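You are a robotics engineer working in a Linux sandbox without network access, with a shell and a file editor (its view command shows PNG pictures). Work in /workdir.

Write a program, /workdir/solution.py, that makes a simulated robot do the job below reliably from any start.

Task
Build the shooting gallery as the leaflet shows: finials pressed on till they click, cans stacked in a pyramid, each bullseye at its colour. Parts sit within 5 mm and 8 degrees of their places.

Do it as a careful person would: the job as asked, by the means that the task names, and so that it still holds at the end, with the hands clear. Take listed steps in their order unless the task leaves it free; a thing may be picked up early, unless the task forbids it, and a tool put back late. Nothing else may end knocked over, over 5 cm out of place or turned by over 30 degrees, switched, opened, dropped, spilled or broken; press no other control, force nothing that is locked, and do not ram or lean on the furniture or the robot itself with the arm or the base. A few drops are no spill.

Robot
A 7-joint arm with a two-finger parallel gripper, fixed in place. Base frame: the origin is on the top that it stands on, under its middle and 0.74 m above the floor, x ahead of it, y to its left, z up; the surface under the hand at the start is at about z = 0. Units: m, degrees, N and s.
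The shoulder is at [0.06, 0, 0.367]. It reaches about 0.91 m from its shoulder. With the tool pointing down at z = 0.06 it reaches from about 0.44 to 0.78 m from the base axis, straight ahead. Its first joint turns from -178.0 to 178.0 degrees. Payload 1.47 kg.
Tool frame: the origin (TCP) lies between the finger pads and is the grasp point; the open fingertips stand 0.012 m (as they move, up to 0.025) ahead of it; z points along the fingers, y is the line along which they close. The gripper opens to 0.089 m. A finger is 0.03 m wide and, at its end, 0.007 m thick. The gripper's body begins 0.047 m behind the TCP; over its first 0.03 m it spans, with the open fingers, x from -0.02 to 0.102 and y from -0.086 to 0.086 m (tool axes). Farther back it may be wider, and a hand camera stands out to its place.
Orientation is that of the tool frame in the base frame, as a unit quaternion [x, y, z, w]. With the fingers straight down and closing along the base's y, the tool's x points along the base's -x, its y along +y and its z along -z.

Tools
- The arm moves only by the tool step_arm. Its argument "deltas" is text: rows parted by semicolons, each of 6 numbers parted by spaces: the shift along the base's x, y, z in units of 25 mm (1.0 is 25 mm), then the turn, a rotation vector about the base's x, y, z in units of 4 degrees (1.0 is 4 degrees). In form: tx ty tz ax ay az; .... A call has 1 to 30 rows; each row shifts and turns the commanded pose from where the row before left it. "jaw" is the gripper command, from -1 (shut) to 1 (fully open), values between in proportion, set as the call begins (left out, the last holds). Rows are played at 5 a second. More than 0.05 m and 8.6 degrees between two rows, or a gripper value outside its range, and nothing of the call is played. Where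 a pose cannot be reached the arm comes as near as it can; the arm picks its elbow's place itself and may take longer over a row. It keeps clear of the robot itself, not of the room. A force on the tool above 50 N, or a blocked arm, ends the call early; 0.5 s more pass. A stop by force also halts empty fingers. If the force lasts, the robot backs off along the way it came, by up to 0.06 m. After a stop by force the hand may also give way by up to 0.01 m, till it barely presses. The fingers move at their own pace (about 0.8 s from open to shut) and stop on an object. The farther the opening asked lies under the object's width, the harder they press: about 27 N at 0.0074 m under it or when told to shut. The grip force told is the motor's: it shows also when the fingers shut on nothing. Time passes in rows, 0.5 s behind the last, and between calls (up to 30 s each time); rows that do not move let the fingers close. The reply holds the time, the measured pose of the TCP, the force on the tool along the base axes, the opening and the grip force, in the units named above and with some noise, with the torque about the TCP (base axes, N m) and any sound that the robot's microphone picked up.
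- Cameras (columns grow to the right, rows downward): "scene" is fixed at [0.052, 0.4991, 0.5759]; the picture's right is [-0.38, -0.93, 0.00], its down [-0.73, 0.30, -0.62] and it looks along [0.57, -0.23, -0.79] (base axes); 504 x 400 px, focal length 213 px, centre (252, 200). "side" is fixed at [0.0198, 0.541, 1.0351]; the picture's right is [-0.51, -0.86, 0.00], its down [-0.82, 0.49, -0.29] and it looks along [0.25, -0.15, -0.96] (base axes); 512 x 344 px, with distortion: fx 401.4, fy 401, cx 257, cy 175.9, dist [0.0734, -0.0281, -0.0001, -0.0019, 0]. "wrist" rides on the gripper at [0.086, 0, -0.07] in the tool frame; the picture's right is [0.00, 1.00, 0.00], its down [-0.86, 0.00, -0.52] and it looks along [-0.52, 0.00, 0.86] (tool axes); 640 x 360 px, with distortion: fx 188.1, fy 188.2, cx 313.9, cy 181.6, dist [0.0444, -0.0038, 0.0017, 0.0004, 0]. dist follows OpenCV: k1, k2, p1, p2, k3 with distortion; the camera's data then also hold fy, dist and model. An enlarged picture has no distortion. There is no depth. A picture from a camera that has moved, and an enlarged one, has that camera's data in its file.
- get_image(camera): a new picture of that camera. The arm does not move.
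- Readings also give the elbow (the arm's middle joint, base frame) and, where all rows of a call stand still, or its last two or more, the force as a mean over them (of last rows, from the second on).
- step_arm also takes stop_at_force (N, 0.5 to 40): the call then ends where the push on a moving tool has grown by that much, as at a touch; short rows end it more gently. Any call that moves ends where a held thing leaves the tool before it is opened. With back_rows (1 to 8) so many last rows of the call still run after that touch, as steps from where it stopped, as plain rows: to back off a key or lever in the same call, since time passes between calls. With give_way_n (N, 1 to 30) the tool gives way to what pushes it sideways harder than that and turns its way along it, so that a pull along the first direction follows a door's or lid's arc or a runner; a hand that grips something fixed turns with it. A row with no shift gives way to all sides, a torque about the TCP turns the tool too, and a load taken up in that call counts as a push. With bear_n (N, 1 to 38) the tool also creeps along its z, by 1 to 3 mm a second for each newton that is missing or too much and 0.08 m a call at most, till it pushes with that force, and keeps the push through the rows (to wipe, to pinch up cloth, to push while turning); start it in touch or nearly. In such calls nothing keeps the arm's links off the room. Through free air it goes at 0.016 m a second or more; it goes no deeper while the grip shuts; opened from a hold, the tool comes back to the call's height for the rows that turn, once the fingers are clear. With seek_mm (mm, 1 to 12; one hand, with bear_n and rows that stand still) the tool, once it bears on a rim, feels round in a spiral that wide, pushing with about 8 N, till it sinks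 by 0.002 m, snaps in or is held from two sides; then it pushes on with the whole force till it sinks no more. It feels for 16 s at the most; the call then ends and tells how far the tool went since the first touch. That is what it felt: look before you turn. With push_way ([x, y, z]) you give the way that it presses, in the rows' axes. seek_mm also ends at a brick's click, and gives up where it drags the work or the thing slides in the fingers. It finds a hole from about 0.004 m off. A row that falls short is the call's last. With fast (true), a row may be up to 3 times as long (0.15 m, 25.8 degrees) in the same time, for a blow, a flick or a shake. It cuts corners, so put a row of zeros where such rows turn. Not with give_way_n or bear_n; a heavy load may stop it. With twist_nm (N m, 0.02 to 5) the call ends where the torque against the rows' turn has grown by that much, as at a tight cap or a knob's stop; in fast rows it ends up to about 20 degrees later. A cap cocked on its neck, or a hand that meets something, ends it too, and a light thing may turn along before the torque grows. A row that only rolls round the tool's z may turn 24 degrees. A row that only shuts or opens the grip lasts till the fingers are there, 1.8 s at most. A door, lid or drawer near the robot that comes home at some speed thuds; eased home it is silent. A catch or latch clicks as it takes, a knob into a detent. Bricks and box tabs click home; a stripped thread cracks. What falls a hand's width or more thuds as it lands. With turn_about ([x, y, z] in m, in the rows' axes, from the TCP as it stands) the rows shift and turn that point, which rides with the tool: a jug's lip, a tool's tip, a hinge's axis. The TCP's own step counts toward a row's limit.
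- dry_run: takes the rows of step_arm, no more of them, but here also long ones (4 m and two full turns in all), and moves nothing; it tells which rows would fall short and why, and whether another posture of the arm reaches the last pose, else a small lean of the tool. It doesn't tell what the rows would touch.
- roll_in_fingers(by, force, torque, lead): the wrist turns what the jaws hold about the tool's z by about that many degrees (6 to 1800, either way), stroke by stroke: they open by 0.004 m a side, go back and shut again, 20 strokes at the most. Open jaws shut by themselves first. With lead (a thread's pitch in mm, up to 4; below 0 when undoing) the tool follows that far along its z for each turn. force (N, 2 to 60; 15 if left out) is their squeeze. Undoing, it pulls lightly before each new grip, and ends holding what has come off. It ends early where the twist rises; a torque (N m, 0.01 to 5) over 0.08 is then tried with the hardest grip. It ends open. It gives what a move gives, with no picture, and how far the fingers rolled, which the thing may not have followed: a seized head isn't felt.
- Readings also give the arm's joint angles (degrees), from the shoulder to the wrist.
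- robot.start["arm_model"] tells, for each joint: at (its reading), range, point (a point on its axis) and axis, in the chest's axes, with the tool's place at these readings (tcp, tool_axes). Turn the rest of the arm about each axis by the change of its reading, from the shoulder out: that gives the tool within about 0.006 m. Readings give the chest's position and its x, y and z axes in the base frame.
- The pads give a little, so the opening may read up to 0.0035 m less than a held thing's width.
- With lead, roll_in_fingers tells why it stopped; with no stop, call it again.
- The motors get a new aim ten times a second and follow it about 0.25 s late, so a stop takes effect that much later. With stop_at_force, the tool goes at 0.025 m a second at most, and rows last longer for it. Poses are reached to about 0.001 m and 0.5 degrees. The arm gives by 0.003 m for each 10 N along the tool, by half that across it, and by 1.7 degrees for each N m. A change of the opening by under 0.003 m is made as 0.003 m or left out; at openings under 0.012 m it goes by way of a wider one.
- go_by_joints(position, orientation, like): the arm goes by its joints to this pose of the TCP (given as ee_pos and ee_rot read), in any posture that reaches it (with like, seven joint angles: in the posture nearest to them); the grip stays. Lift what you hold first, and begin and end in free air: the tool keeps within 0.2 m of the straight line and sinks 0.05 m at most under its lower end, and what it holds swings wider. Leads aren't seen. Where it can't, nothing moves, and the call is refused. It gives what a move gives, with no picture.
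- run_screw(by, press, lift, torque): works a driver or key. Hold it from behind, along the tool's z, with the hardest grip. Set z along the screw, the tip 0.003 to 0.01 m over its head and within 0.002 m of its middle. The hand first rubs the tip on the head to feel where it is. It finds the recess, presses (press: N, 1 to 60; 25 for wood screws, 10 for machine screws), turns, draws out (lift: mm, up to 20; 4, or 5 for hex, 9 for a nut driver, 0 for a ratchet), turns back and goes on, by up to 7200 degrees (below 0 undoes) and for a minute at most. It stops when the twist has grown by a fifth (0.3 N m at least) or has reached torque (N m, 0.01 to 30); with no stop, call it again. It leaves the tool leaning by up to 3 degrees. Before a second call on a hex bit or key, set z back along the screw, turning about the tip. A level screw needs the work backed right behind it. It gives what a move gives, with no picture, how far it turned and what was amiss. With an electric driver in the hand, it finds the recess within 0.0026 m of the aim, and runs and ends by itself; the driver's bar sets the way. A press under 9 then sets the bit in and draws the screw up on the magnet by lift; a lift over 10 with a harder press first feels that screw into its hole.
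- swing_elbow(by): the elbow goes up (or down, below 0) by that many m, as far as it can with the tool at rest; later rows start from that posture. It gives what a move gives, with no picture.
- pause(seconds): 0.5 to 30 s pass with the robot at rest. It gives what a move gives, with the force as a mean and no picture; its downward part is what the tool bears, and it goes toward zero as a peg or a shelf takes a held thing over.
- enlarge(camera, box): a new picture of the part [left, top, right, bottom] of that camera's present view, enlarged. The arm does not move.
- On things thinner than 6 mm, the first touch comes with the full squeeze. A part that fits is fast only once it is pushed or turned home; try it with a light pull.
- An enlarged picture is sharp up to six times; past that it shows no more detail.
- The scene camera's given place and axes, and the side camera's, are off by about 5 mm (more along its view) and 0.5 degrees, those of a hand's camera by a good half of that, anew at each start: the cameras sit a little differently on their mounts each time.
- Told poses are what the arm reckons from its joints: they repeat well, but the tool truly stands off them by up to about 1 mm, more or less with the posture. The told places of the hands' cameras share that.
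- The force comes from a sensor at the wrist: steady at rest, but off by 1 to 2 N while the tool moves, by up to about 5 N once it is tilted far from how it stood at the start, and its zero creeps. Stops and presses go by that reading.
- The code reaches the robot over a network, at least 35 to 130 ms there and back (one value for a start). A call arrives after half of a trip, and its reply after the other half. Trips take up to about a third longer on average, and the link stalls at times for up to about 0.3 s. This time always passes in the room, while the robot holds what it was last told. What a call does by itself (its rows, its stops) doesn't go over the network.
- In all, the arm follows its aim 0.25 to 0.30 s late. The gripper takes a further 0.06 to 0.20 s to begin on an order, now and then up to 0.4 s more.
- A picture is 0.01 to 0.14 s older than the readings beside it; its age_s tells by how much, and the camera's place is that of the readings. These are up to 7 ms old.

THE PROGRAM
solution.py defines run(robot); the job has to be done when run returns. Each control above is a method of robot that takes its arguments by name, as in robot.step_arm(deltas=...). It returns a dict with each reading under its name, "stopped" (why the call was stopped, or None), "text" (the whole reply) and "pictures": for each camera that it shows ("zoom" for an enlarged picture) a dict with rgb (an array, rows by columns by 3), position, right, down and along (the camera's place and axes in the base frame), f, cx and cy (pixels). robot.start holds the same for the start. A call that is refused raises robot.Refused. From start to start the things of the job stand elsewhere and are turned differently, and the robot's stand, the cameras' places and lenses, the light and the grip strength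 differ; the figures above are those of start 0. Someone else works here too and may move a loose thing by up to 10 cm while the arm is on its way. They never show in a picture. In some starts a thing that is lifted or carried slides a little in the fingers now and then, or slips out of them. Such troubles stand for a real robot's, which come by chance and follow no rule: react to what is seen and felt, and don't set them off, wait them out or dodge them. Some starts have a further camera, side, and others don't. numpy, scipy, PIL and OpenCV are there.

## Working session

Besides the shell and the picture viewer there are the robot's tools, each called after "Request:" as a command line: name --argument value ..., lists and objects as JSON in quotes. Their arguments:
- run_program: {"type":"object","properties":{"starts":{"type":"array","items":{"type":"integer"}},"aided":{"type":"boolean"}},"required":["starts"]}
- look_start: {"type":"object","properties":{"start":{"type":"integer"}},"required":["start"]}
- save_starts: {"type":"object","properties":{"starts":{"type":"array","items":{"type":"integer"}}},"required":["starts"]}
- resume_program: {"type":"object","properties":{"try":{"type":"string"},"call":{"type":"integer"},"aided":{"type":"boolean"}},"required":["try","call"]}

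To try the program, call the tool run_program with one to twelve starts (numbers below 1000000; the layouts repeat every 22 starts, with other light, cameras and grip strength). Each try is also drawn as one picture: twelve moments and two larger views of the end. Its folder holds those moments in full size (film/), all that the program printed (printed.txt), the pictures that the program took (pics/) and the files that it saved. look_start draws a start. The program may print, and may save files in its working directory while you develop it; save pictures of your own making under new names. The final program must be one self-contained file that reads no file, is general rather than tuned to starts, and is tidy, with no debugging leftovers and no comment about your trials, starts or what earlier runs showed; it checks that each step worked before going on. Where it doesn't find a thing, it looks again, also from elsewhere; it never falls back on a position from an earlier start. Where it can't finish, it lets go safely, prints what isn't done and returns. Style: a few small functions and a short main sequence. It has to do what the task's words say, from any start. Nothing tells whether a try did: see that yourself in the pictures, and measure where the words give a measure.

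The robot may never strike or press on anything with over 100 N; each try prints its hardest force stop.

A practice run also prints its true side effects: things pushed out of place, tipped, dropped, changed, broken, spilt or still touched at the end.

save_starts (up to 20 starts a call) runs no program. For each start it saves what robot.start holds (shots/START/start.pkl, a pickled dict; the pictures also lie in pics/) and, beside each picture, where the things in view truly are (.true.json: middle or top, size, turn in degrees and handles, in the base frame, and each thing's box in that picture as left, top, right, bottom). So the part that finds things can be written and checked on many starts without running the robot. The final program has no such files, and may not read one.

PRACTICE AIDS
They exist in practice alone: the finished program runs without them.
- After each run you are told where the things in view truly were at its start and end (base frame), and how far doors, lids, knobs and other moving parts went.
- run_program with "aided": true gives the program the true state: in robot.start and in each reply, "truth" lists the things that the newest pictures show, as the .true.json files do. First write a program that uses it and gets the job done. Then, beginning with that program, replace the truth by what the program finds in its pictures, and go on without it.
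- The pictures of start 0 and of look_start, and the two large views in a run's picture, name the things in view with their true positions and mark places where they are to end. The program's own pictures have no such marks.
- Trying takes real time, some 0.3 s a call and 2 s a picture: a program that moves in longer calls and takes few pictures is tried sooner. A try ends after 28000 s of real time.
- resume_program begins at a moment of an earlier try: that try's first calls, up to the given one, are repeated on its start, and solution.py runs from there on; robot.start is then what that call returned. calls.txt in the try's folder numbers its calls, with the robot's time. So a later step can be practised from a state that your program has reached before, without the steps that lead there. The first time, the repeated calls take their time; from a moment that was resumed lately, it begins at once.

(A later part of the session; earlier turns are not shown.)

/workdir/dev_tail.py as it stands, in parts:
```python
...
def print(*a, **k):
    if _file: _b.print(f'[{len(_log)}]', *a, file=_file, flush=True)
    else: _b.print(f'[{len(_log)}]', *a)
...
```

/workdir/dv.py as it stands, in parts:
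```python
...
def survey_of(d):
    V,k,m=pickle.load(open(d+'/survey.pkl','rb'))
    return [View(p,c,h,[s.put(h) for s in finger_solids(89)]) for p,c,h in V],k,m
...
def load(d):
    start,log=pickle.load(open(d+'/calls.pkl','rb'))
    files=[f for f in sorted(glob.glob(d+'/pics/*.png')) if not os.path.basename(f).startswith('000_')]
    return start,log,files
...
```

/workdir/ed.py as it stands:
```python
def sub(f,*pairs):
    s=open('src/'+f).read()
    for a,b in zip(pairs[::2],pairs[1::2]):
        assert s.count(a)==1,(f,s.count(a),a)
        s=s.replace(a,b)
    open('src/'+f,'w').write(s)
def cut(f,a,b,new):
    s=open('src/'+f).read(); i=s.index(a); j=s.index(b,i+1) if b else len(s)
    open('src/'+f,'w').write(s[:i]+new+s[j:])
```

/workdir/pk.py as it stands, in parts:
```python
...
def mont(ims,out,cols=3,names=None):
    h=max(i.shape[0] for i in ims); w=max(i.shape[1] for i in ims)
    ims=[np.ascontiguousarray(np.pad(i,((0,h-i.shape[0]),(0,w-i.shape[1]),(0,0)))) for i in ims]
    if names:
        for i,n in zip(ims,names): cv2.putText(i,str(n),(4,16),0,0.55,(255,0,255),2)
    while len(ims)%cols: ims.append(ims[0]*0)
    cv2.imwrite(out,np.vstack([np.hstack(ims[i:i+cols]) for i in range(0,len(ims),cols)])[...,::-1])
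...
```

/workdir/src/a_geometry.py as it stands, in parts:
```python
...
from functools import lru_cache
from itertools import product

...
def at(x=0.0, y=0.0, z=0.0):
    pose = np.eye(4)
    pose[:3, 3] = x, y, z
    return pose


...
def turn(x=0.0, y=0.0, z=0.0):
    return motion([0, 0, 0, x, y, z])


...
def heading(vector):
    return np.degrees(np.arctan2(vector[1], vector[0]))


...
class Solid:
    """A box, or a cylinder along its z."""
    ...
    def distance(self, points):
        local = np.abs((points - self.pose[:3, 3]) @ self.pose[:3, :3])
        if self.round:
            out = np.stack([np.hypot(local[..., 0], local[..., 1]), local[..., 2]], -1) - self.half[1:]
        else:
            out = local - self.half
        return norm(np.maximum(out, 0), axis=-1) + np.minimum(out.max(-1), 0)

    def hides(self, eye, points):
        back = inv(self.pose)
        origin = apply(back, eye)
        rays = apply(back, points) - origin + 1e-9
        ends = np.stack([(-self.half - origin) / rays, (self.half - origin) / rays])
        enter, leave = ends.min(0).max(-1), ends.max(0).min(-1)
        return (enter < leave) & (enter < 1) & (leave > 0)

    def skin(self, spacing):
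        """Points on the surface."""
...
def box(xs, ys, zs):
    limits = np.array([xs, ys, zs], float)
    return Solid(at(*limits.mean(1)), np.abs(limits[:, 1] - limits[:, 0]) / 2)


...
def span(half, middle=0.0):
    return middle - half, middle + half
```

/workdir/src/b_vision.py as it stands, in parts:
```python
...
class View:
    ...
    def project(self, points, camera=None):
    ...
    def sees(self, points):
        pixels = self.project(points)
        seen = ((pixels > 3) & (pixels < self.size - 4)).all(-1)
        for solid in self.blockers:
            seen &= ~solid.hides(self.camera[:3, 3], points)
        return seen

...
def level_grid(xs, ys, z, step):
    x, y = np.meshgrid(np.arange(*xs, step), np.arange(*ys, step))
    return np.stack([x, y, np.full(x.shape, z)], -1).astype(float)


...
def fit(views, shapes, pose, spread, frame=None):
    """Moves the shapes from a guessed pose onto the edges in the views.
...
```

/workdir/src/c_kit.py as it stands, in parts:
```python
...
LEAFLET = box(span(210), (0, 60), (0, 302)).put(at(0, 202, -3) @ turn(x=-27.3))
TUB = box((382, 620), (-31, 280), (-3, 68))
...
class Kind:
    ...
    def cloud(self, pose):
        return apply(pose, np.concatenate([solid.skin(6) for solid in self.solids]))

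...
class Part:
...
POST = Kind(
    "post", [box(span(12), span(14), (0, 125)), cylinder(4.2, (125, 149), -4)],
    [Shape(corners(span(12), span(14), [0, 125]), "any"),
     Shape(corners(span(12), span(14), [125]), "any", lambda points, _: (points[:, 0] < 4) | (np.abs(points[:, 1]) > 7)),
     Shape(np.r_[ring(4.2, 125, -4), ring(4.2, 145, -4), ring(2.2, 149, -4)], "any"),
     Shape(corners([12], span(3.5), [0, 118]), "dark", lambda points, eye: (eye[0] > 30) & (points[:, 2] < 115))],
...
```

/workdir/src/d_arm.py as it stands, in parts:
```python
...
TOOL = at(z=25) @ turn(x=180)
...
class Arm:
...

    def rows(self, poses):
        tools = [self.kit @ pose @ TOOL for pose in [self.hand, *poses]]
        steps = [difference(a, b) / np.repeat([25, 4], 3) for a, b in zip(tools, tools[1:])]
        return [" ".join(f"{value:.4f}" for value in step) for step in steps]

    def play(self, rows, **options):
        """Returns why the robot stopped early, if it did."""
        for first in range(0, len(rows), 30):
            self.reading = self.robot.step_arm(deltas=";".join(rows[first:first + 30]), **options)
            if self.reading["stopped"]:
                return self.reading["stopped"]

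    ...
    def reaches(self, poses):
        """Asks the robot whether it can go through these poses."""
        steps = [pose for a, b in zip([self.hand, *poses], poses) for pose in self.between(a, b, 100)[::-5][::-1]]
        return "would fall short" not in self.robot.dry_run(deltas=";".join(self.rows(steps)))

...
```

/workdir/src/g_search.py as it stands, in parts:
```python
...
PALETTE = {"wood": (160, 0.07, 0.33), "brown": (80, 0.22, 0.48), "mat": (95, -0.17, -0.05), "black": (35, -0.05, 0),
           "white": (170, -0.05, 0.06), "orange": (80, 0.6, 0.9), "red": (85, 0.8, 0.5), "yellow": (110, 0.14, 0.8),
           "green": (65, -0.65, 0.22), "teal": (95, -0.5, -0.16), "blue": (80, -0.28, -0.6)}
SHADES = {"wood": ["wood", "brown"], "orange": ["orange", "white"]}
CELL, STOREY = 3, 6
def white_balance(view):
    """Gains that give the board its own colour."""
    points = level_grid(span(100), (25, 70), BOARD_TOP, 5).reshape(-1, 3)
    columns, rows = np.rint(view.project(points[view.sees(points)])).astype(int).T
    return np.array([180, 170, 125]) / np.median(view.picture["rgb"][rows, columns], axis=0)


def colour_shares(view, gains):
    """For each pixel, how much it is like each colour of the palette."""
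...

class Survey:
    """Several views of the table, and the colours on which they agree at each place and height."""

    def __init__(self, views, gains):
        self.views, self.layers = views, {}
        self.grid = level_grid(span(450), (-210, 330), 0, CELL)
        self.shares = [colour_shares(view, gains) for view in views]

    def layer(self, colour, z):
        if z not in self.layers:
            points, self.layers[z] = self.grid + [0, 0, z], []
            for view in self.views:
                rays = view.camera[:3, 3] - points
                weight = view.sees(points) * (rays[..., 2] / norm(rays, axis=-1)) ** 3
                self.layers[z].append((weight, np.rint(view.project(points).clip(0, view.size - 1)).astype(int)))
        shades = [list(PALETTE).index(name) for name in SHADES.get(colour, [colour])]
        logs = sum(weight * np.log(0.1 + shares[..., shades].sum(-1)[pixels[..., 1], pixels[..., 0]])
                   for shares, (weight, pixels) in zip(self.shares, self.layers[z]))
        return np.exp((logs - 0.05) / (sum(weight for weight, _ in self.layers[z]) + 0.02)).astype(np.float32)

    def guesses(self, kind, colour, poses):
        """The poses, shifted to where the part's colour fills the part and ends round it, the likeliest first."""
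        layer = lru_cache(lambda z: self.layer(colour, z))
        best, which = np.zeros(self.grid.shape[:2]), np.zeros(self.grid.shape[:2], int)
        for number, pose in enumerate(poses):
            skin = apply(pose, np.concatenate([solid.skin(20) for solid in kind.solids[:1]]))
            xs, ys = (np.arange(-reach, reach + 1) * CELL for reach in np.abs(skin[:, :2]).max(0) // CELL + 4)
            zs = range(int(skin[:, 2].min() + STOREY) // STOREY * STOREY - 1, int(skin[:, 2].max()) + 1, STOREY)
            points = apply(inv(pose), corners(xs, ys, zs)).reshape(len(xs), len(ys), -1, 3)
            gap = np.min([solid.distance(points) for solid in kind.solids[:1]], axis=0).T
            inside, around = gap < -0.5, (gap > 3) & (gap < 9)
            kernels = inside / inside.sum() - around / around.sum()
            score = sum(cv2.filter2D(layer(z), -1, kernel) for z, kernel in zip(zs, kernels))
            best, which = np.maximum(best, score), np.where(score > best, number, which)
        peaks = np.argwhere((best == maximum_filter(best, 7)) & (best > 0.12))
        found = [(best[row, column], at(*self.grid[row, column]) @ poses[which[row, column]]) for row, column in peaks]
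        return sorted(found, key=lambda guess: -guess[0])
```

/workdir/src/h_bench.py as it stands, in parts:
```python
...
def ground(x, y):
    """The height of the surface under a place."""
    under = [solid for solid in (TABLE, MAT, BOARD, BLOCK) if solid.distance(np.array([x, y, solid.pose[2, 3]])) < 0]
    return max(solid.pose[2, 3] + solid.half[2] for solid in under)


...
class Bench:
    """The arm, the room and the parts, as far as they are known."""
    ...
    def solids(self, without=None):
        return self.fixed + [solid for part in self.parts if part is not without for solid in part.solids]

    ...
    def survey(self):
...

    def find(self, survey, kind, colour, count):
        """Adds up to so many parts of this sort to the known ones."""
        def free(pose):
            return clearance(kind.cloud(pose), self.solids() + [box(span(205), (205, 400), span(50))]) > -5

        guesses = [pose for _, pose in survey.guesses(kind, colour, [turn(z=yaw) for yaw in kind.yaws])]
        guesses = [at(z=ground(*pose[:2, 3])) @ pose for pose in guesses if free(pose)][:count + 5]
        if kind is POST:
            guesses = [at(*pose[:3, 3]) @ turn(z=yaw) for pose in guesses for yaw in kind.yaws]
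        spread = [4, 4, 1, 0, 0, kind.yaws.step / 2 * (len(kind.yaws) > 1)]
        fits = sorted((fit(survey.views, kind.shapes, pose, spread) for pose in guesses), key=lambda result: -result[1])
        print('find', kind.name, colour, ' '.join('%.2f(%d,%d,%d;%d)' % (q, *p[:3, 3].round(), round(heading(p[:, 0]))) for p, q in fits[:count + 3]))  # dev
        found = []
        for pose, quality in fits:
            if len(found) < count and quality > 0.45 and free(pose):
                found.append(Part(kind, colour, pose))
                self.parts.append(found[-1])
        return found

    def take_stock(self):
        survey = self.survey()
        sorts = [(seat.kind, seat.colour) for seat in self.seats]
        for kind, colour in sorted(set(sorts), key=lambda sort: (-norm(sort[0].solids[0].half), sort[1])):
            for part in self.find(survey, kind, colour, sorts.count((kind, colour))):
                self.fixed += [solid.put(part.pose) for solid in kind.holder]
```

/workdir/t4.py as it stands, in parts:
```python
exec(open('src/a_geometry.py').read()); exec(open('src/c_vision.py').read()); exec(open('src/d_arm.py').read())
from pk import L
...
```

Request:
run_program --starts '[7,4,9,17]'

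```text
start 7: the program ran to its end; ended at 53 s after 32 calls; force stops 0; side effects: none; picture: runs/009_start7/film.png
truly, at the start (base frame, m): grooved post middle [0.655, -0.373, 0.086], turned -180.0 degrees; grooved post middle [0.235, -0.373, 0.086], turned 0.0 degrees; green back slat middle [0.445, -0.36, 0.029], turned -180.0 degrees; teal back slat middle [0.78, -0.263, 0.029], turned -90.0 degrees; blue back slat middle [0.445, -0.4, 0.029], turned -180.0 degrees; red roof beam middle [0.11, -0.263, 0.017], turned -90.0 degrees; yellow bullseye middle [0.72, -0.173, 0.043], turned -180.0 degrees; red bullseye middle [0.648, -0.273, 0.043], turned -180.0 degrees; blue bullseye middle [0.72, -0.273, 0.043], turned -180.0 degrees; green bullseye middle [0.648, -0.173, 0.043], turned -180.0 degrees; orange toy can middle [0.242, -0.298, 0.025], turned -180.0 degrees; orange toy can middle [0.188, -0.313, 0.025], turned 92.0 degrees; orange toy can middle [0.242, -0.228, 0.025], turned -180.0 degrees; orange toy can middle [0.171, -0.254, 0.025], turned -135.0 degrees; orange toy can middle [0.242, -0.158, 0.025], turned -180.0 degrees; orange toy can middle [0.176, -0.158, 0.025], turned -180.0 degrees
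truly, at the end (base frame, m): grooved post middle [0.655, -0.373, 0.086], turned -180.0 degrees; grooved post middle [0.235, -0.373, 0.086], turned 0.0 degrees; green back slat middle [0.445, -0.36, 0.029], turned -180.0 degrees; teal back slat middle [0.78, -0.263, 0.029], turned -90.0 degrees; blue back slat middle [0.445, -0.4, 0.029], turned -180.0 degrees; red roof beam middle [0.11, -0.263, 0.017], turned -90.0 degrees; yellow bullseye middle [0.72, -0.173, 0.043], turned -180.0 degrees; red bullseye middle [0.648, -0.273, 0.043], turned -180.0 degrees; blue bullseye middle [0.72, -0.273, 0.043], turned -180.0 degrees; green bullseye middle [0.648, -0.173, 0.043], turned -180.0 degrees; orange toy can middle [0.242, -0.298, 0.025], turned -180.0 degrees; orange toy can middle [0.188, -0.313, 0.025], turned 92.0 degrees; orange toy can middle [0.242, -0.228, 0.025], turned -180.0 degrees; orange toy can middle [0.171, -0.254, 0.025], turned -135.0 degrees; orange toy can middle [0.242, -0.158, 0.025], turned -180.0 degrees; orange toy can middle [0.176, -0.158, 0.025], turned -180.0 degrees
calls 32 pictures 16 real s 83

start 4: the program ran to its end; ended at 53 s after 32 calls; force stops 0; side effects: none; picture: runs/009_start4/film.png
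truly, at the start (base frame, m): grooved post middle [0.605, -0.373, 0.086], turned -180.0 degrees; grooved post middle [0.185, -0.373, 0.086], turned 0.0 degrees; green back slat middle [0.395, -0.36, 0.029], turned 180.0 degrees; teal back slat middle [0.73, -0.263, 0.029], turned -90.0 degrees; blue back slat middle [0.395, -0.4, 0.029], turned 180.0 degrees; red roof beam middle [0.06, -0.263, 0.017], turned -90.0 degrees; yellow bullseye middle [0.67, -0.173, 0.043], turned 180.0 degrees; red bullseye middle [0.598, -0.273, 0.043], turned 180.0 degrees; blue bullseye middle [0.67, -0.273, 0.043], turned 180.0 degrees; green bullseye middle [0.598, -0.173, 0.043], turned 180.0 degrees; orange toy can middle [0.18, -0.318, 0.025], turned 58.0 degrees; orange toy can middle [0.121, -0.348, 0.025], turned -93.0 degrees; orange toy can middle [0.192, -0.228, 0.025], turned 180.0 degrees; orange toy can middle [0.126, -0.228, 0.025], turned 180.0 degrees; orange toy can middle [0.192, -0.158, 0.025], turned 180.0 degrees; orange toy can middle [0.126, -0.158, 0.025], turned 180.0 degrees
truly, at the end (base frame, m): grooved post middle [0.605, -0.373, 0.086], turned -180.0 degrees; grooved post middle [0.185, -0.373, 0.086], turned 0.0 degrees; green back slat middle [0.395, -0.36, 0.029], turned 180.0 degrees; teal back slat middle [0.73, -0.263, 0.029], turned -90.0 degrees; blue back slat middle [0.395, -0.4, 0.029], turned 180.0 degrees; red roof beam middle [0.06, -0.263, 0.017], turned -90.0 degrees; yellow bullseye middle [0.67, -0.173, 0.043], turned 180.0 degrees; red bullseye middle [0.598, -0.273, 0.043], turned 180.0 degrees; blue bullseye middle [0.67, -0.273, 0.043], turned 180.0 degrees; green bullseye middle [0.598, -0.173, 0.043], turned 180.0 degrees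; orange toy can middle [0.18, -0.318, 0.025], turned 58.0 degrees; orange toy can middle [0.121, -0.348, 0.025], turned -93.0 degrees; orange toy can middle [0.192, -0.228, 0.025], turned 180.0 degrees; orange toy can middle [0.126, -0.228, 0.025], turned 180.0 degrees; orange toy can middle [0.192, -0.158, 0.025], turned 180.0 degrees; orange toy can middle [0.126, -0.158, 0.025], turned 180.0 degrees
calls 32 pictures 16 real s 84

start 9: the program ran to its end; ended at 23 s after 17 calls; force stops 0; side effects: none; picture: runs/009_start9/film.png
truly, at the start (base frame, m): grooved post middle [0.366, 0.232, 0.086], turned -45.0 degrees; grooved post middle [0.663, -0.065, 0.086], turned 135.0 degrees; green back slat middle [0.506, 0.074, 0.029], turned -45.0 degrees; teal back slat middle [0.2, 0.243, 0.029], turned 45.0 degrees; blue back slat middle [0.534, 0.103, 0.029], turned -45.0 degrees; red roof beam middle [0.674, -0.231, 0.017], turned 45.0 degrees; yellow bullseye middle [0.179, 0.136, 0.043], turned -45.0 degrees; red bullseye middle [0.301, 0.156, 0.043], turned -45.0 degrees; blue bullseye middle [0.25, 0.207, 0.043], turned -45.0 degrees; green bullseye middle [0.23, 0.086, 0.043], turned -45.0 degrees; orange toy can middle [0.615, -0.117, 0.025], turned -101.0 degrees; orange toy can middle [0.65, -0.175, 0.025], turned -82.0 degrees; orange toy can middle [0.556, -0.163, 0.025], turned -45.0 degrees; orange toy can middle [0.602, -0.209, 0.025], turned -45.0 degrees; orange toy can middle [0.506, -0.212, 0.025], turned -45.0 degrees; orange toy can middle [0.553, -0.259, 0.025], turned -45.0 degrees
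truly, at the end (base frame, m): grooved post middle [0.366, 0.232, 0.086], turned -45.0 degrees; grooved post middle [0.663, -0.065, 0.086], turned 135.0 degrees; green back slat middle [0.506, 0.074, 0.029], turned -45.0 degrees; teal back slat middle [0.2, 0.243, 0.029], turned 45.0 degrees; blue back slat middle [0.534, 0.103, 0.029], turned -45.0 degrees; red roof beam middle [0.674, -0.231, 0.017], turned 45.0 degrees; yellow bullseye middle [0.179, 0.136, 0.043], turned -45.0 degrees; red bullseye middle [0.301, 0.156, 0.043], turned -45.0 degrees; blue bullseye middle [0.25, 0.207, 0.043], turned -45.0 degrees; green bullseye middle [0.23, 0.086, 0.043], turned -45.0 degrees; orange toy can middle [0.615, -0.117, 0.025], turned -101.0 degrees; orange toy can middle [0.65, -0.175, 0.025], turned -82.0 degrees; orange toy can middle [0.556, -0.163, 0.025], turned -45.0 degrees; orange toy can middle [0.602, -0.209, 0.025], turned -45.0 degrees; orange toy can middle [0.506, -0.212, 0.025], turned -45.0 degrees; orange toy can middle [0.553, -0.259, 0.025], turned -45.0 degrees
^^^^^^^^^^^
  File "solution.py", line 565, in play
    self.reading = self.robot.step_arm(deltas=";".join(rows[first:first + 30]), **options)
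                   ~~~~~~~~~~~~~~~~~~~^^^^^^^^^^^^^^^^^^^^^^^^^^^^^^^^^^^^^^^^^^^^^^^^^^^^
  File "solution.py", line 893, in call
    try: r = getattr(s.r, name)(**k)
             ~~~~~~~~~~~~~~~~~~^^^^^
           ~~~~~~~~~~~~^^
Refused: row 6 steps farther than a row can; nothing moved

calls 17 pictures 8 real s 10

start 17: the program ran to its end; ended at 52 s after 32 calls; force stops 0; side effects: none; picture: runs/009_start17/film.png
truly, at the start (base frame, m): grooved post middle [0.605, -0.373, 0.086], turned -180.0 degrees; grooved post middle [0.185, -0.373, 0.086], turned 0.0 degrees; green back slat middle [0.395, -0.36, 0.029], turned 180.0 degrees; teal back slat middle [0.73, -0.263, 0.029], turned -90.0 degrees; blue back slat middle [0.395, -0.4, 0.029], turned 180.0 degrees; red roof beam middle [0.06, -0.263, 0.017], turned -90.0 degrees; yellow bullseye middle [0.67, -0.173, 0.043], turned 180.0 degrees; red bullseye middle [0.598, -0.273, 0.043], turned 180.0 degrees; blue bullseye middle [0.67, -0.273, 0.043], turned 180.0 degrees; green bullseye middle [0.598, -0.173, 0.043], turned 180.0 degrees; orange toy can middle [0.233, -0.359, 0.025], turned -170.0 degrees; orange toy can middle [0.13, -0.311, 0.025], turned 109.0 degrees; orange toy can middle [0.215, -0.202, 0.025], turned -19.0 degrees; orange toy can middle [0.124, -0.25, 0.025], turned 76.0 degrees; orange toy can middle [0.192, -0.158, 0.025], turned 180.0 degrees; orange toy can middle [0.126, -0.158, 0.025], turned 180.0 degrees
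truly, at the end (base frame, m): grooved post middle [0.605, -0.373, 0.086], turned -180.0 degrees; grooved post middle [0.185, -0.373, 0.086], turned 0.0 degrees; green back slat middle [0.395, -0.36, 0.029], turned 180.0 degrees; teal back slat middle [0.73, -0.263, 0.029], turned -90.0 degrees; blue back slat middle [0.395, -0.4, 0.029], turned 180.0 degrees; red roof beam middle [0.06, -0.263, 0.017], turned -90.0 degrees; yellow bullseye middle [0.67, -0.173, 0.043], turned 180.0 degrees; red bullseye middle [0.598, -0.273, 0.043], turned 180.0 degrees; blue bullseye middle [0.67, -0.273, 0.043], turned 180.0 degrees; green bullseye middle [0.598, -0.173, 0.043], turned 180.0 degrees; orange toy can middle [0.233, -0.359, 0.025], turned -170.0 degrees; orange toy can middle [0.13, -0.311, 0.025], turned 109.0 degrees; orange toy can middle [0.215, -0.202, 0.025], turned -19.0 degrees; orange toy can middle [0.124, -0.25, 0.025], turned 76.0 degrees; orange toy can middle [0.192, -0.158, 0.025], turned 180.0 degrees; orange toy can middle [0.126, -0.158, 0.025], turned 180.0 degrees
calls 32 pictures 16 real s 85
```

```bash
cd /workdir; for s in 7 4 17; do grep -h "find\|calibrated\|!" runs/009_start$s/log.txt | cut -c1-200; done; python3 - <<'E'
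import pickle; from pk import mont
V,k,m=pickle.load(open('runs/009_start7/survey.pkl','rb'))
mont([v[0]['rgb'][::1,::1] for v in V],'v/a.png',3)
E
```

```text
[16] calibrated [-1.24 -2.27 -3.23 -0.1   0.03  0.22 -3.08  0.76 -0.07 -0.19] rms 0.08136250337097246 kit [ 445.09 -238.72   11.57    0.     -0.    179.83]
[32] find beam red 0.93(335,26,0;90)
[32] find slat blue 0.77(0,162,-1;0)
[32] find slat green 0.76(0,122,0;0) 0.28(-274,-71,0;0) 0.26(-269,-71,0;0)
[32] find slat teal 0.71(-335,25,2;90) 0.66(23,122,0;0)
[32] find post wood 0.80(-210,135,0;0) 0.57(-217,134,-1;-179) 0.51(218,135,0;-4) 0.51(218,135,0;-4) 0.50(-18,179,-3;91)
[32] find bullseye blue 0.80(-23,163,0;1) 0.70(-2,163,0;1) 0.63(91,163,0;1) 0.61(-275,35,1;-1)
[32] find bullseye green 0.72(-203,-65,0;0) 0.51(83,126,0;-2) 0.48(27,126,0;0) 0.47(-46,126,0;0)
[32] find bullseye red 0.68(-203,35,0;0) 0.38(330,170,0;-6) 0.35(320,147,0;90) 0.30(312,-78,0;85)
[32] find bullseye yellow 0.77(-275,-65,1;-1)
[32] find can orange 0.94(203,-80,0;0) 0.94(269,-80,0;0) 0.94(274,16,0;0) 0.92(203,-10,0;0) 0.92(257,75,-1;0) 0.87(203,60,-1;0) 0.29(-299,104,0;0) 0.24(289,120,1;0) 0.22(-22,-110,0;0)
[32] find finial white 0.79(-302,104,1;0) 0.68(286,117,0;0) 0.50(0,-106,0;0) 0.41(-17,-106,0;0) 0.38(25,-109,0;0)
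[16] calibrated [-1.27 -0.23 -4.66 -0.14 -0.36  0.26 -3.39 -2.15  1.93 -0.42] rms 0.11600399492559199 kit [ 395.5  -237.59   11.08    0.     -0.   -179.92]
[32] find beam red 0.90(335,25,0;90) 0.83(335,57,0;90)
[32] find slat blue 0.68(0,162,-1;0)
[32] find slat green 0.65(-1,122,0;0) 0.30(-274,-70,0;0)
[32] find slat teal 0.57(-15,122,0;0) 0.53(26,122,0;0) 0.52(-335,26,1;90)
[32] find post wood 0.79(-210,135,0;0) 0.52(218,135,0;-3) 0.52(218,135,0;-3) 0.50(-218,135,0;-179) 0.46(-18,179,-2;90)
[32] find bullseye blue 0.69(-10,162,0;0) 0.69(93,163,0;0) 0.67(-275,35,1;-1) 0.64(-50,162,0;-1)
[32] find bullseye green 0.75(-203,-65,0;0) 0.49(12,126,0;2) 0.45(-83,126,0;2) 0.45(-34,126,0;0)
[32] find bullseye red 0.72(-203,35,1;0) 0.38(329,171,0;-2) 0.25(324,147,0;93) 0.24(333,117,0;89)
[32] find bullseye yellow 0.74(-275,-65,1;-1)
[32] find can orange 0.94(269,-10,0;0) 0.94(203,-80,0;0) 0.92(269,-80,0;0) 0.90(203,-10,0;0) 0.84(215,80,0;0) 0.33(253,170,0;0) 0.30(-345,236,-3;0) 0.25(18,-109,0;0) 0.25(-13,-109,0;0)
[32] find finial white 0.84(255,169,0;0) 0.57(-347,240,-3;0) 0.39(-14,-106,0;0) 0.38(271,106,0;0) 0.36(21,-106,0;0)
[16] calibrated [ 2.01  0.3   0.58 -0.21  0.07  0.03  2.57  0.89 -1.28 -0.01] rms 0.07650187951730099 kit [ 395.22 -238.14   10.84    0.      0.   -179.98]
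[32] find beam red 0.92(336,26,1;90) 0.71(336,93,1;90)
[32] find slat blue 0.61(0,162,0;0)
[32] find slat green 0.70(0,122,0;0) 0.28(-269,-71,0;0)
[32] find slat teal 0.70(0,122,0;0) 0.54(-335,25,1;90)
[32] find post wood 0.80(210,135,0;-180) 0.60(-46,177,-4;91) 0.59(-43,177,-3;-89) 0.58(218,135,0;-1) 0.58(-9,177,-2;90)
[32] find bullseye blue 0.82(-93,162,0;1) 0.78(94,162,0;0) 0.69(15,162,0;1) 0.65(-275,35,1;0)
[32] find bullseye green 0.72(-203,-66,0;0) 0.45(-81,125,0;2) 0.40(20,126,0;1) 0.29(77,124,0;4)
[32] find bullseye red 0.70(-203,35,0;0) 0.38(331,169,0;-5) 0.29(320,146,0;90) 0.20(314,4,0;88)
[32] find bullseye yellow 0.72(-275,-66,0;0)
[32] find can orange 0.95(203,-80,0;0) 0.94(271,12,1;0) 0.93(180,-36,1;0) 0.92(265,73,0;0) 0.92(269,-80,1;0) 0.68(162,121,0;0) 0.37(253,162,0;0) 0.33(2,-110,0;0) 0.31(-294,154,-1;0)
[32] find finial white 0.86(-294,156,0;0) 0.80(254,160,0;0) 0.47(0,-106,0;0) 0.28(64,193,-3;0) 0.28(-43,-110,0;0)
```

View /workdir/v/a.png

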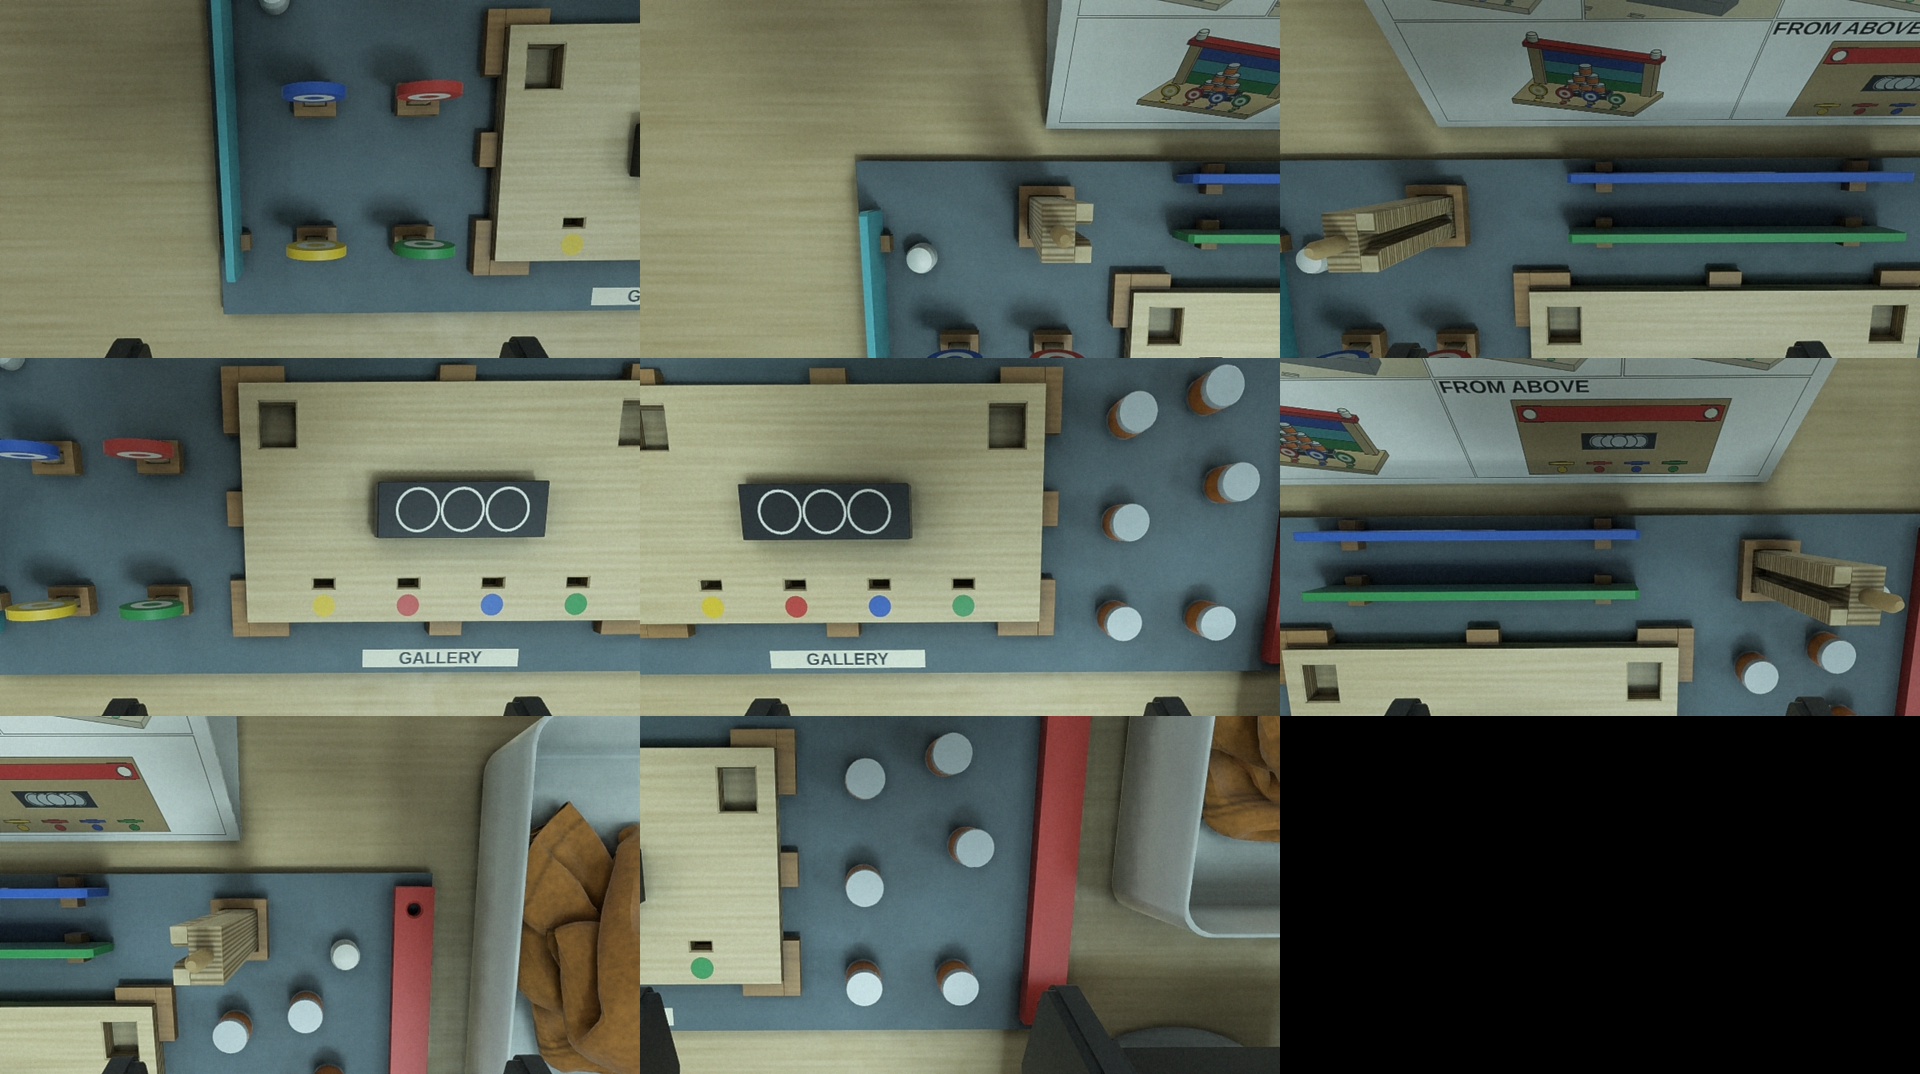

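```bash
cd /workdir; python3 - <<'E'
from ed import *
cut('d_arm.py','    def rows(self','    def play','''    def rows(self, poses, longest=45):
        tools, rows = [self.kit @ pose @ TOOL for pose in [self.hand, *poses]], []
        for step in map(difference, tools, tools[1:]):
            count = int(max(norm(step[:3]) / longest, norm(step[3:]) / longest / 0.18)) + 1
            rows += [" ".join(f"{value:.4f}" for value in step / count / np.repeat([25, 4], 3))] * count
        return rows

''')
sub('d_arm.py','deltas=";".join(self.rows(steps))','deltas=";".join(self.rows(steps, 500))')
cut('h_bench.py','    def find(','    def take_stock','''    def find(self, survey, kind, colour, count):
        """Adds up to so many parts of this sort to the known ones."""
        def free(pose):
            others = self.solids()[4:] + [box(span(205), (205, 400), span(50))]
            return np.mean(np.min([solid.distance(kind.cloud(pose)) for solid in others], axis=0) < 2) < 0.25

        def refined(pose):
            twist = kind.yaws.step / 2 if len(kind.yaws) > 1 else 0
            pose, quality = fit(survey.views, kind.shapes, pose, [7, 7, 1, 0, 0, twist])
            return pose, quality * survey.agreement(kind, colour, pose)

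        guesses = [pose for _, pose in survey.guesses(kind, colour, [turn(z=yaw) for yaw in kind.yaws])]
        guesses = list(islice((at(z=ground(*pose[:2, 3])) @ pose for pose in guesses if free(pose)), count + 5))
        if kind is POST:
            guesses = [at(*pose[:3, 3]) @ turn(z=yaw) for pose in guesses for yaw in kind.yaws]
        fits = sorted(map(refined, guesses), key=lambda result: -result[1])
        print('find', kind.name, colour, ' '.join('%.2f(%d,%d,%d;%d)' % (q, *p[:3, 3].round(), round(heading(p[:, 0]))) for p, q in fits[:count + 3]))  # dev
        found = []
        for pose, quality in fits:
            if len(found) < count and quality > 0.3 and free(pose):
                found.append(Part(kind, colour, pose))
                self.parts.append(found[-1])
        return found

''')
sub('a_geometry.py','from itertools import product','from itertools import islice, product')
cut('g_search.py','class Survey','    def guesses','''class Survey:
    """Several views of the table, and the colours on which they agree at each place and height."""

    def __init__(self, views, gains):
        self.views, self.grid = views, level_grid(span(450), (-210, 330), 0, CELL)
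        self.shares = [colour_shares(view, gains) for view in views]
        self.sight = lru_cache(None)(lambda z: self.sights(self.grid + [0, 0, z]))

    def sights(self, points):
        """For each view, how well it sees the points, and at which pixels."""
        found = []
        for view in self.views:
            rays = view.camera[:3, 3] - points
            weight = view.sees(points) * (rays[..., 2] / norm(rays, axis=-1)) ** 3
            found.append((weight, np.rint(view.project(points).clip(0, view.size - 1)).astype(int)))
        return found

    def likeness(self, colour, sights):
        """Near 1 where all views show the colour, and about 0.1 where none does."""
        shades = [list(PALETTE).index(name) for name in SHADES.get(colour, [colour])]
        logs = sum(weight * np.log(0.1 + 0.9 * sum(shares[pixels[..., 1], pixels[..., 0], shade] for shade in shades))
                   for shares, (weight, pixels) in zip(self.shares, sights))
        return np.exp((logs - 0.05) / (sum(weight for weight, _ in sights) + 0.02)).astype(np.float32)

    def agreement(self, kind, colour, pose):
        core = Solid(pose @ kind.solids[0].pose, kind.solids[0].half - 1.5, kind.solids[0].round)
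        return min(1.0, 1.6 * self.likeness(colour, self.sights(core.skin(4))).mean())

''')
sub('g_search.py','lru_cache(lambda z: self.layer(colour, z))','lru_cache(lambda z: self.likeness(colour, self.sight(z)))',
 'def guesses(self, kind, colour, poses):','def guesses(self, kind, colour, poses):')
sub('b_vision.py','''        for solid in self.blockers:
            seen &= ~solid.hides(self.camera[:3, 3], points)
''','''        for solid in self.blockers:
            seen[seen] = ~solid.hides(self.camera[:3, 3], points[seen])
''')
sub('g_search.py','''        return np.exp((logs''','''        return np.exp((logs''')
sub('h_bench.py','''guesses = list(islice((at(z=ground(*pose[:2, 3])) @ pose for pose in guesses if free(pose)), count + 5))''','''guesses = list(islice((at(z=ground(*pose[:2, 3])) @ pose for pose in guesses if free(pose)), count + 5))
        print('  guesses', *[p[:2, 3] for p in guesses])  # dev''')
E
sed -i 's/^exec(build.source.*/exec(build.source("x\/empty.py",dev=True).split("# ---------------------------------------------------------------- dev wrapper")[0])/' dv.py
cat > t5.py <<'E'
from dv import *
import dv
class A: pass
for d in sys.argv[1:]:
    V,k,m=survey_of(d); t=time.time(); print(d)
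    for v in V: v.blockers+= [LEAFLET,TUB]
    a=A(); a.kit=k; a.shoulder=[1]; b=Bench(a,white_balance(V[3])); b.survey=lambda: Survey(V,b.gains); b.take_stock(); print(time.time()-t)
E
python3 t5.py runs/009_start4 > /tmp/a & python3 t5.py runs/009_start7 runs/009_start17 | grep -v guesses; wait; cat /tmp/a | cut -c1-220
```

```text
runs/009_start7
find beam red 0.93(335,26,0;90)
find slat blue 0.77(0,162,-1;0)
find slat green 0.75(0,122,0;0) 0.12(-163,-72,0;179) 0.10(-215,-72,0;-1) 0.09(-274,-71,0;0)
find slat teal 0.71(-335,25,2;90)
find post wood 0.83(210,136,0;180) 0.83(210,136,0;180) 0.80(-210,135,0;0) 0.80(-210,135,0;0) 0.80(-210,135,0;0)
find bullseye blue 0.61(-275,35,1;-1) 0.12(32,-64,18;0)
find bullseye green 0.74(-203,-65,0;0) 0.07(77,-63,18;8)
find bullseye red 0.68(-203,35,0;0) 0.32(324,-69,0;89) 0.29(324,-62,0;127) 0.25(322,147,0;81)
find bullseye yellow 0.78(-275,-65,1;-1)
find can orange 0.94(203,-80,0;0) 0.94(274,16,0;0) 0.94(269,-80,0;0) 0.92(203,-10,0;0) 0.92(257,75,-1;0) 0.87(203,60,-1;0) 0.28(-2,-102,0;0) 0.21(35,-109,0;0) 0.19(-299,104,0;0)
find finial white 0.77(-302,104,1;0) 0.49(0,-106,0;0) 0.44(286,117,0;0) 0.33(43,-106,0;0) 0.31(-44,-106,0;0)
34.22647285461426
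runs/009_start17
find beam red 0.92(336,26,1;90) 0.67(336,101,1;90)
find slat blue 0.61(0,162,0;0)
find slat green 0.70(0,122,0;0) 0.12(-152,-73,0;-1) 0.10(-212,-72,0;-1) 0.09(-266,-71,0;0)
find slat teal 0.53(-335,25,1;90)
find post wood 0.80(-210,135,0;0) 0.80(-210,135,0;0) 0.80(-210,135,0;0) 0.80(210,135,0;-180) 0.80(210,135,0;-180)
find bullseye blue 0.64(-275,35,1;-1) 0.13(30,-64,18;-2)
find bullseye green 0.72(-203,-66,0;0) 0.09(92,-64,18;2)
find bullseye red 0.70(-203,35,0;0) 0.39(325,146,0;92) 0.32(321,1,0;81) 0.19(321,99,1;90)
find bullseye yellow 0.76(-275,-66,0;-1) 0.09(-92,-64,18;3)
find can orange 0.95(203,-80,0;0) 0.94(271,12,1;0) 0.93(180,-36,1;0) 0.92(265,73,0;0) 0.92(269,-80,1;0) 0.55(162,121,0;0) 0.29(-1,-103,0;0) 0.29(253,162,0;0) 0.26(-295,156,0;0)
find finial white 0.86(-294,156,0;0) 0.80(254,160,0;0) 0.47(0,-106,0;0) 0.29(44,-109,0;0) 0.23(-44,-108,0;0)
34.28942513465881
runs/009_start4
  guesses [333.  27.]
find beam red 0.91(335,25,0;90)
  guesses [  0. 162.]
find slat blue 0.68(0,162,-1;0)
  guesses [  0. 120.] [-246.  -69.] [-162.  -72.] [-216.  -72.] [-273.  -72.]
find slat green 0.65(-1,122,0;0) 0.11(-161,-72,0;179) 0.10(-212,-71,0;-1) 0.09(-274,-70,0;0)
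  guesses [-336.   24.]
find slat teal 0.52(-335,26,1;90)
  guesses [219. 132.] [-219.  132.] [186. 186.] [-186.  186.] [-15. 183.] [-33. 183.] [-153.  183.]
find post wood 0.81(210,135,0;180) 0.81(210,135,0;180) 0.79(-210,135,0;0) 0.79(-210,135,0;0) 0.79(-210,135,0;0)
  guesses [-276.   36.] [ 27. -63.]
find bullseye blue 0.67(-275,35,1;-1) 0.12(30,-64,18;0)
  guesses [-204.  -66.] [ 84. -63.]
find bullseye green 0.75(-203,-65,0;0) 0.08(91,-64,18;0)
  guesses [-204.   36.] [318. 150.] [330. 162.] [318.   3.] [336. 117.] [318.  27.]
find bullseye red 0.71(-203,35,1;0) 0.28(333,126,0;90) 0.22(324,147,0;92) 0.10(321,11,0;123)
  guesses [-273.  -66.] [-90. -63.]
find bullseye yellow 0.74(-275,-65,1;-1) 0.08(-90,-64,18;3)
  guesses [-345.  237.] [207. -12.] [207. -84.] [216.  78.] [273. -12.] [255. 168.] [273. -84.] [  45. -111.] [ -45. -111.] [  21. -111.] [   0. -111.]
find can orange 0.94(269,-10,0;0) 0.94(203,-80,0;0) 0.92(269,-80,0;0) 0.90(203,-10,0;0) 0.84(215,80,0;0) 0.30(-344,235,-3;0) 0.30(253,170,0;0) 0.25(-2,-102,0;0) 0.19(38,-109,0;0)
  guesses [255. 168.] [-345.  237.] [ -48. -111.] [  45. -111.] [  24. -111.] [   0. -111.] [ -18. -111.]
find finial white 0.84(255,169,0;0) 0.57(-348,240,-3;0) 0.47(0,-105,0;0) 0.39(-14,-106,0;0) 0.36(21,-106,0;0)
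33.489118576049805
```

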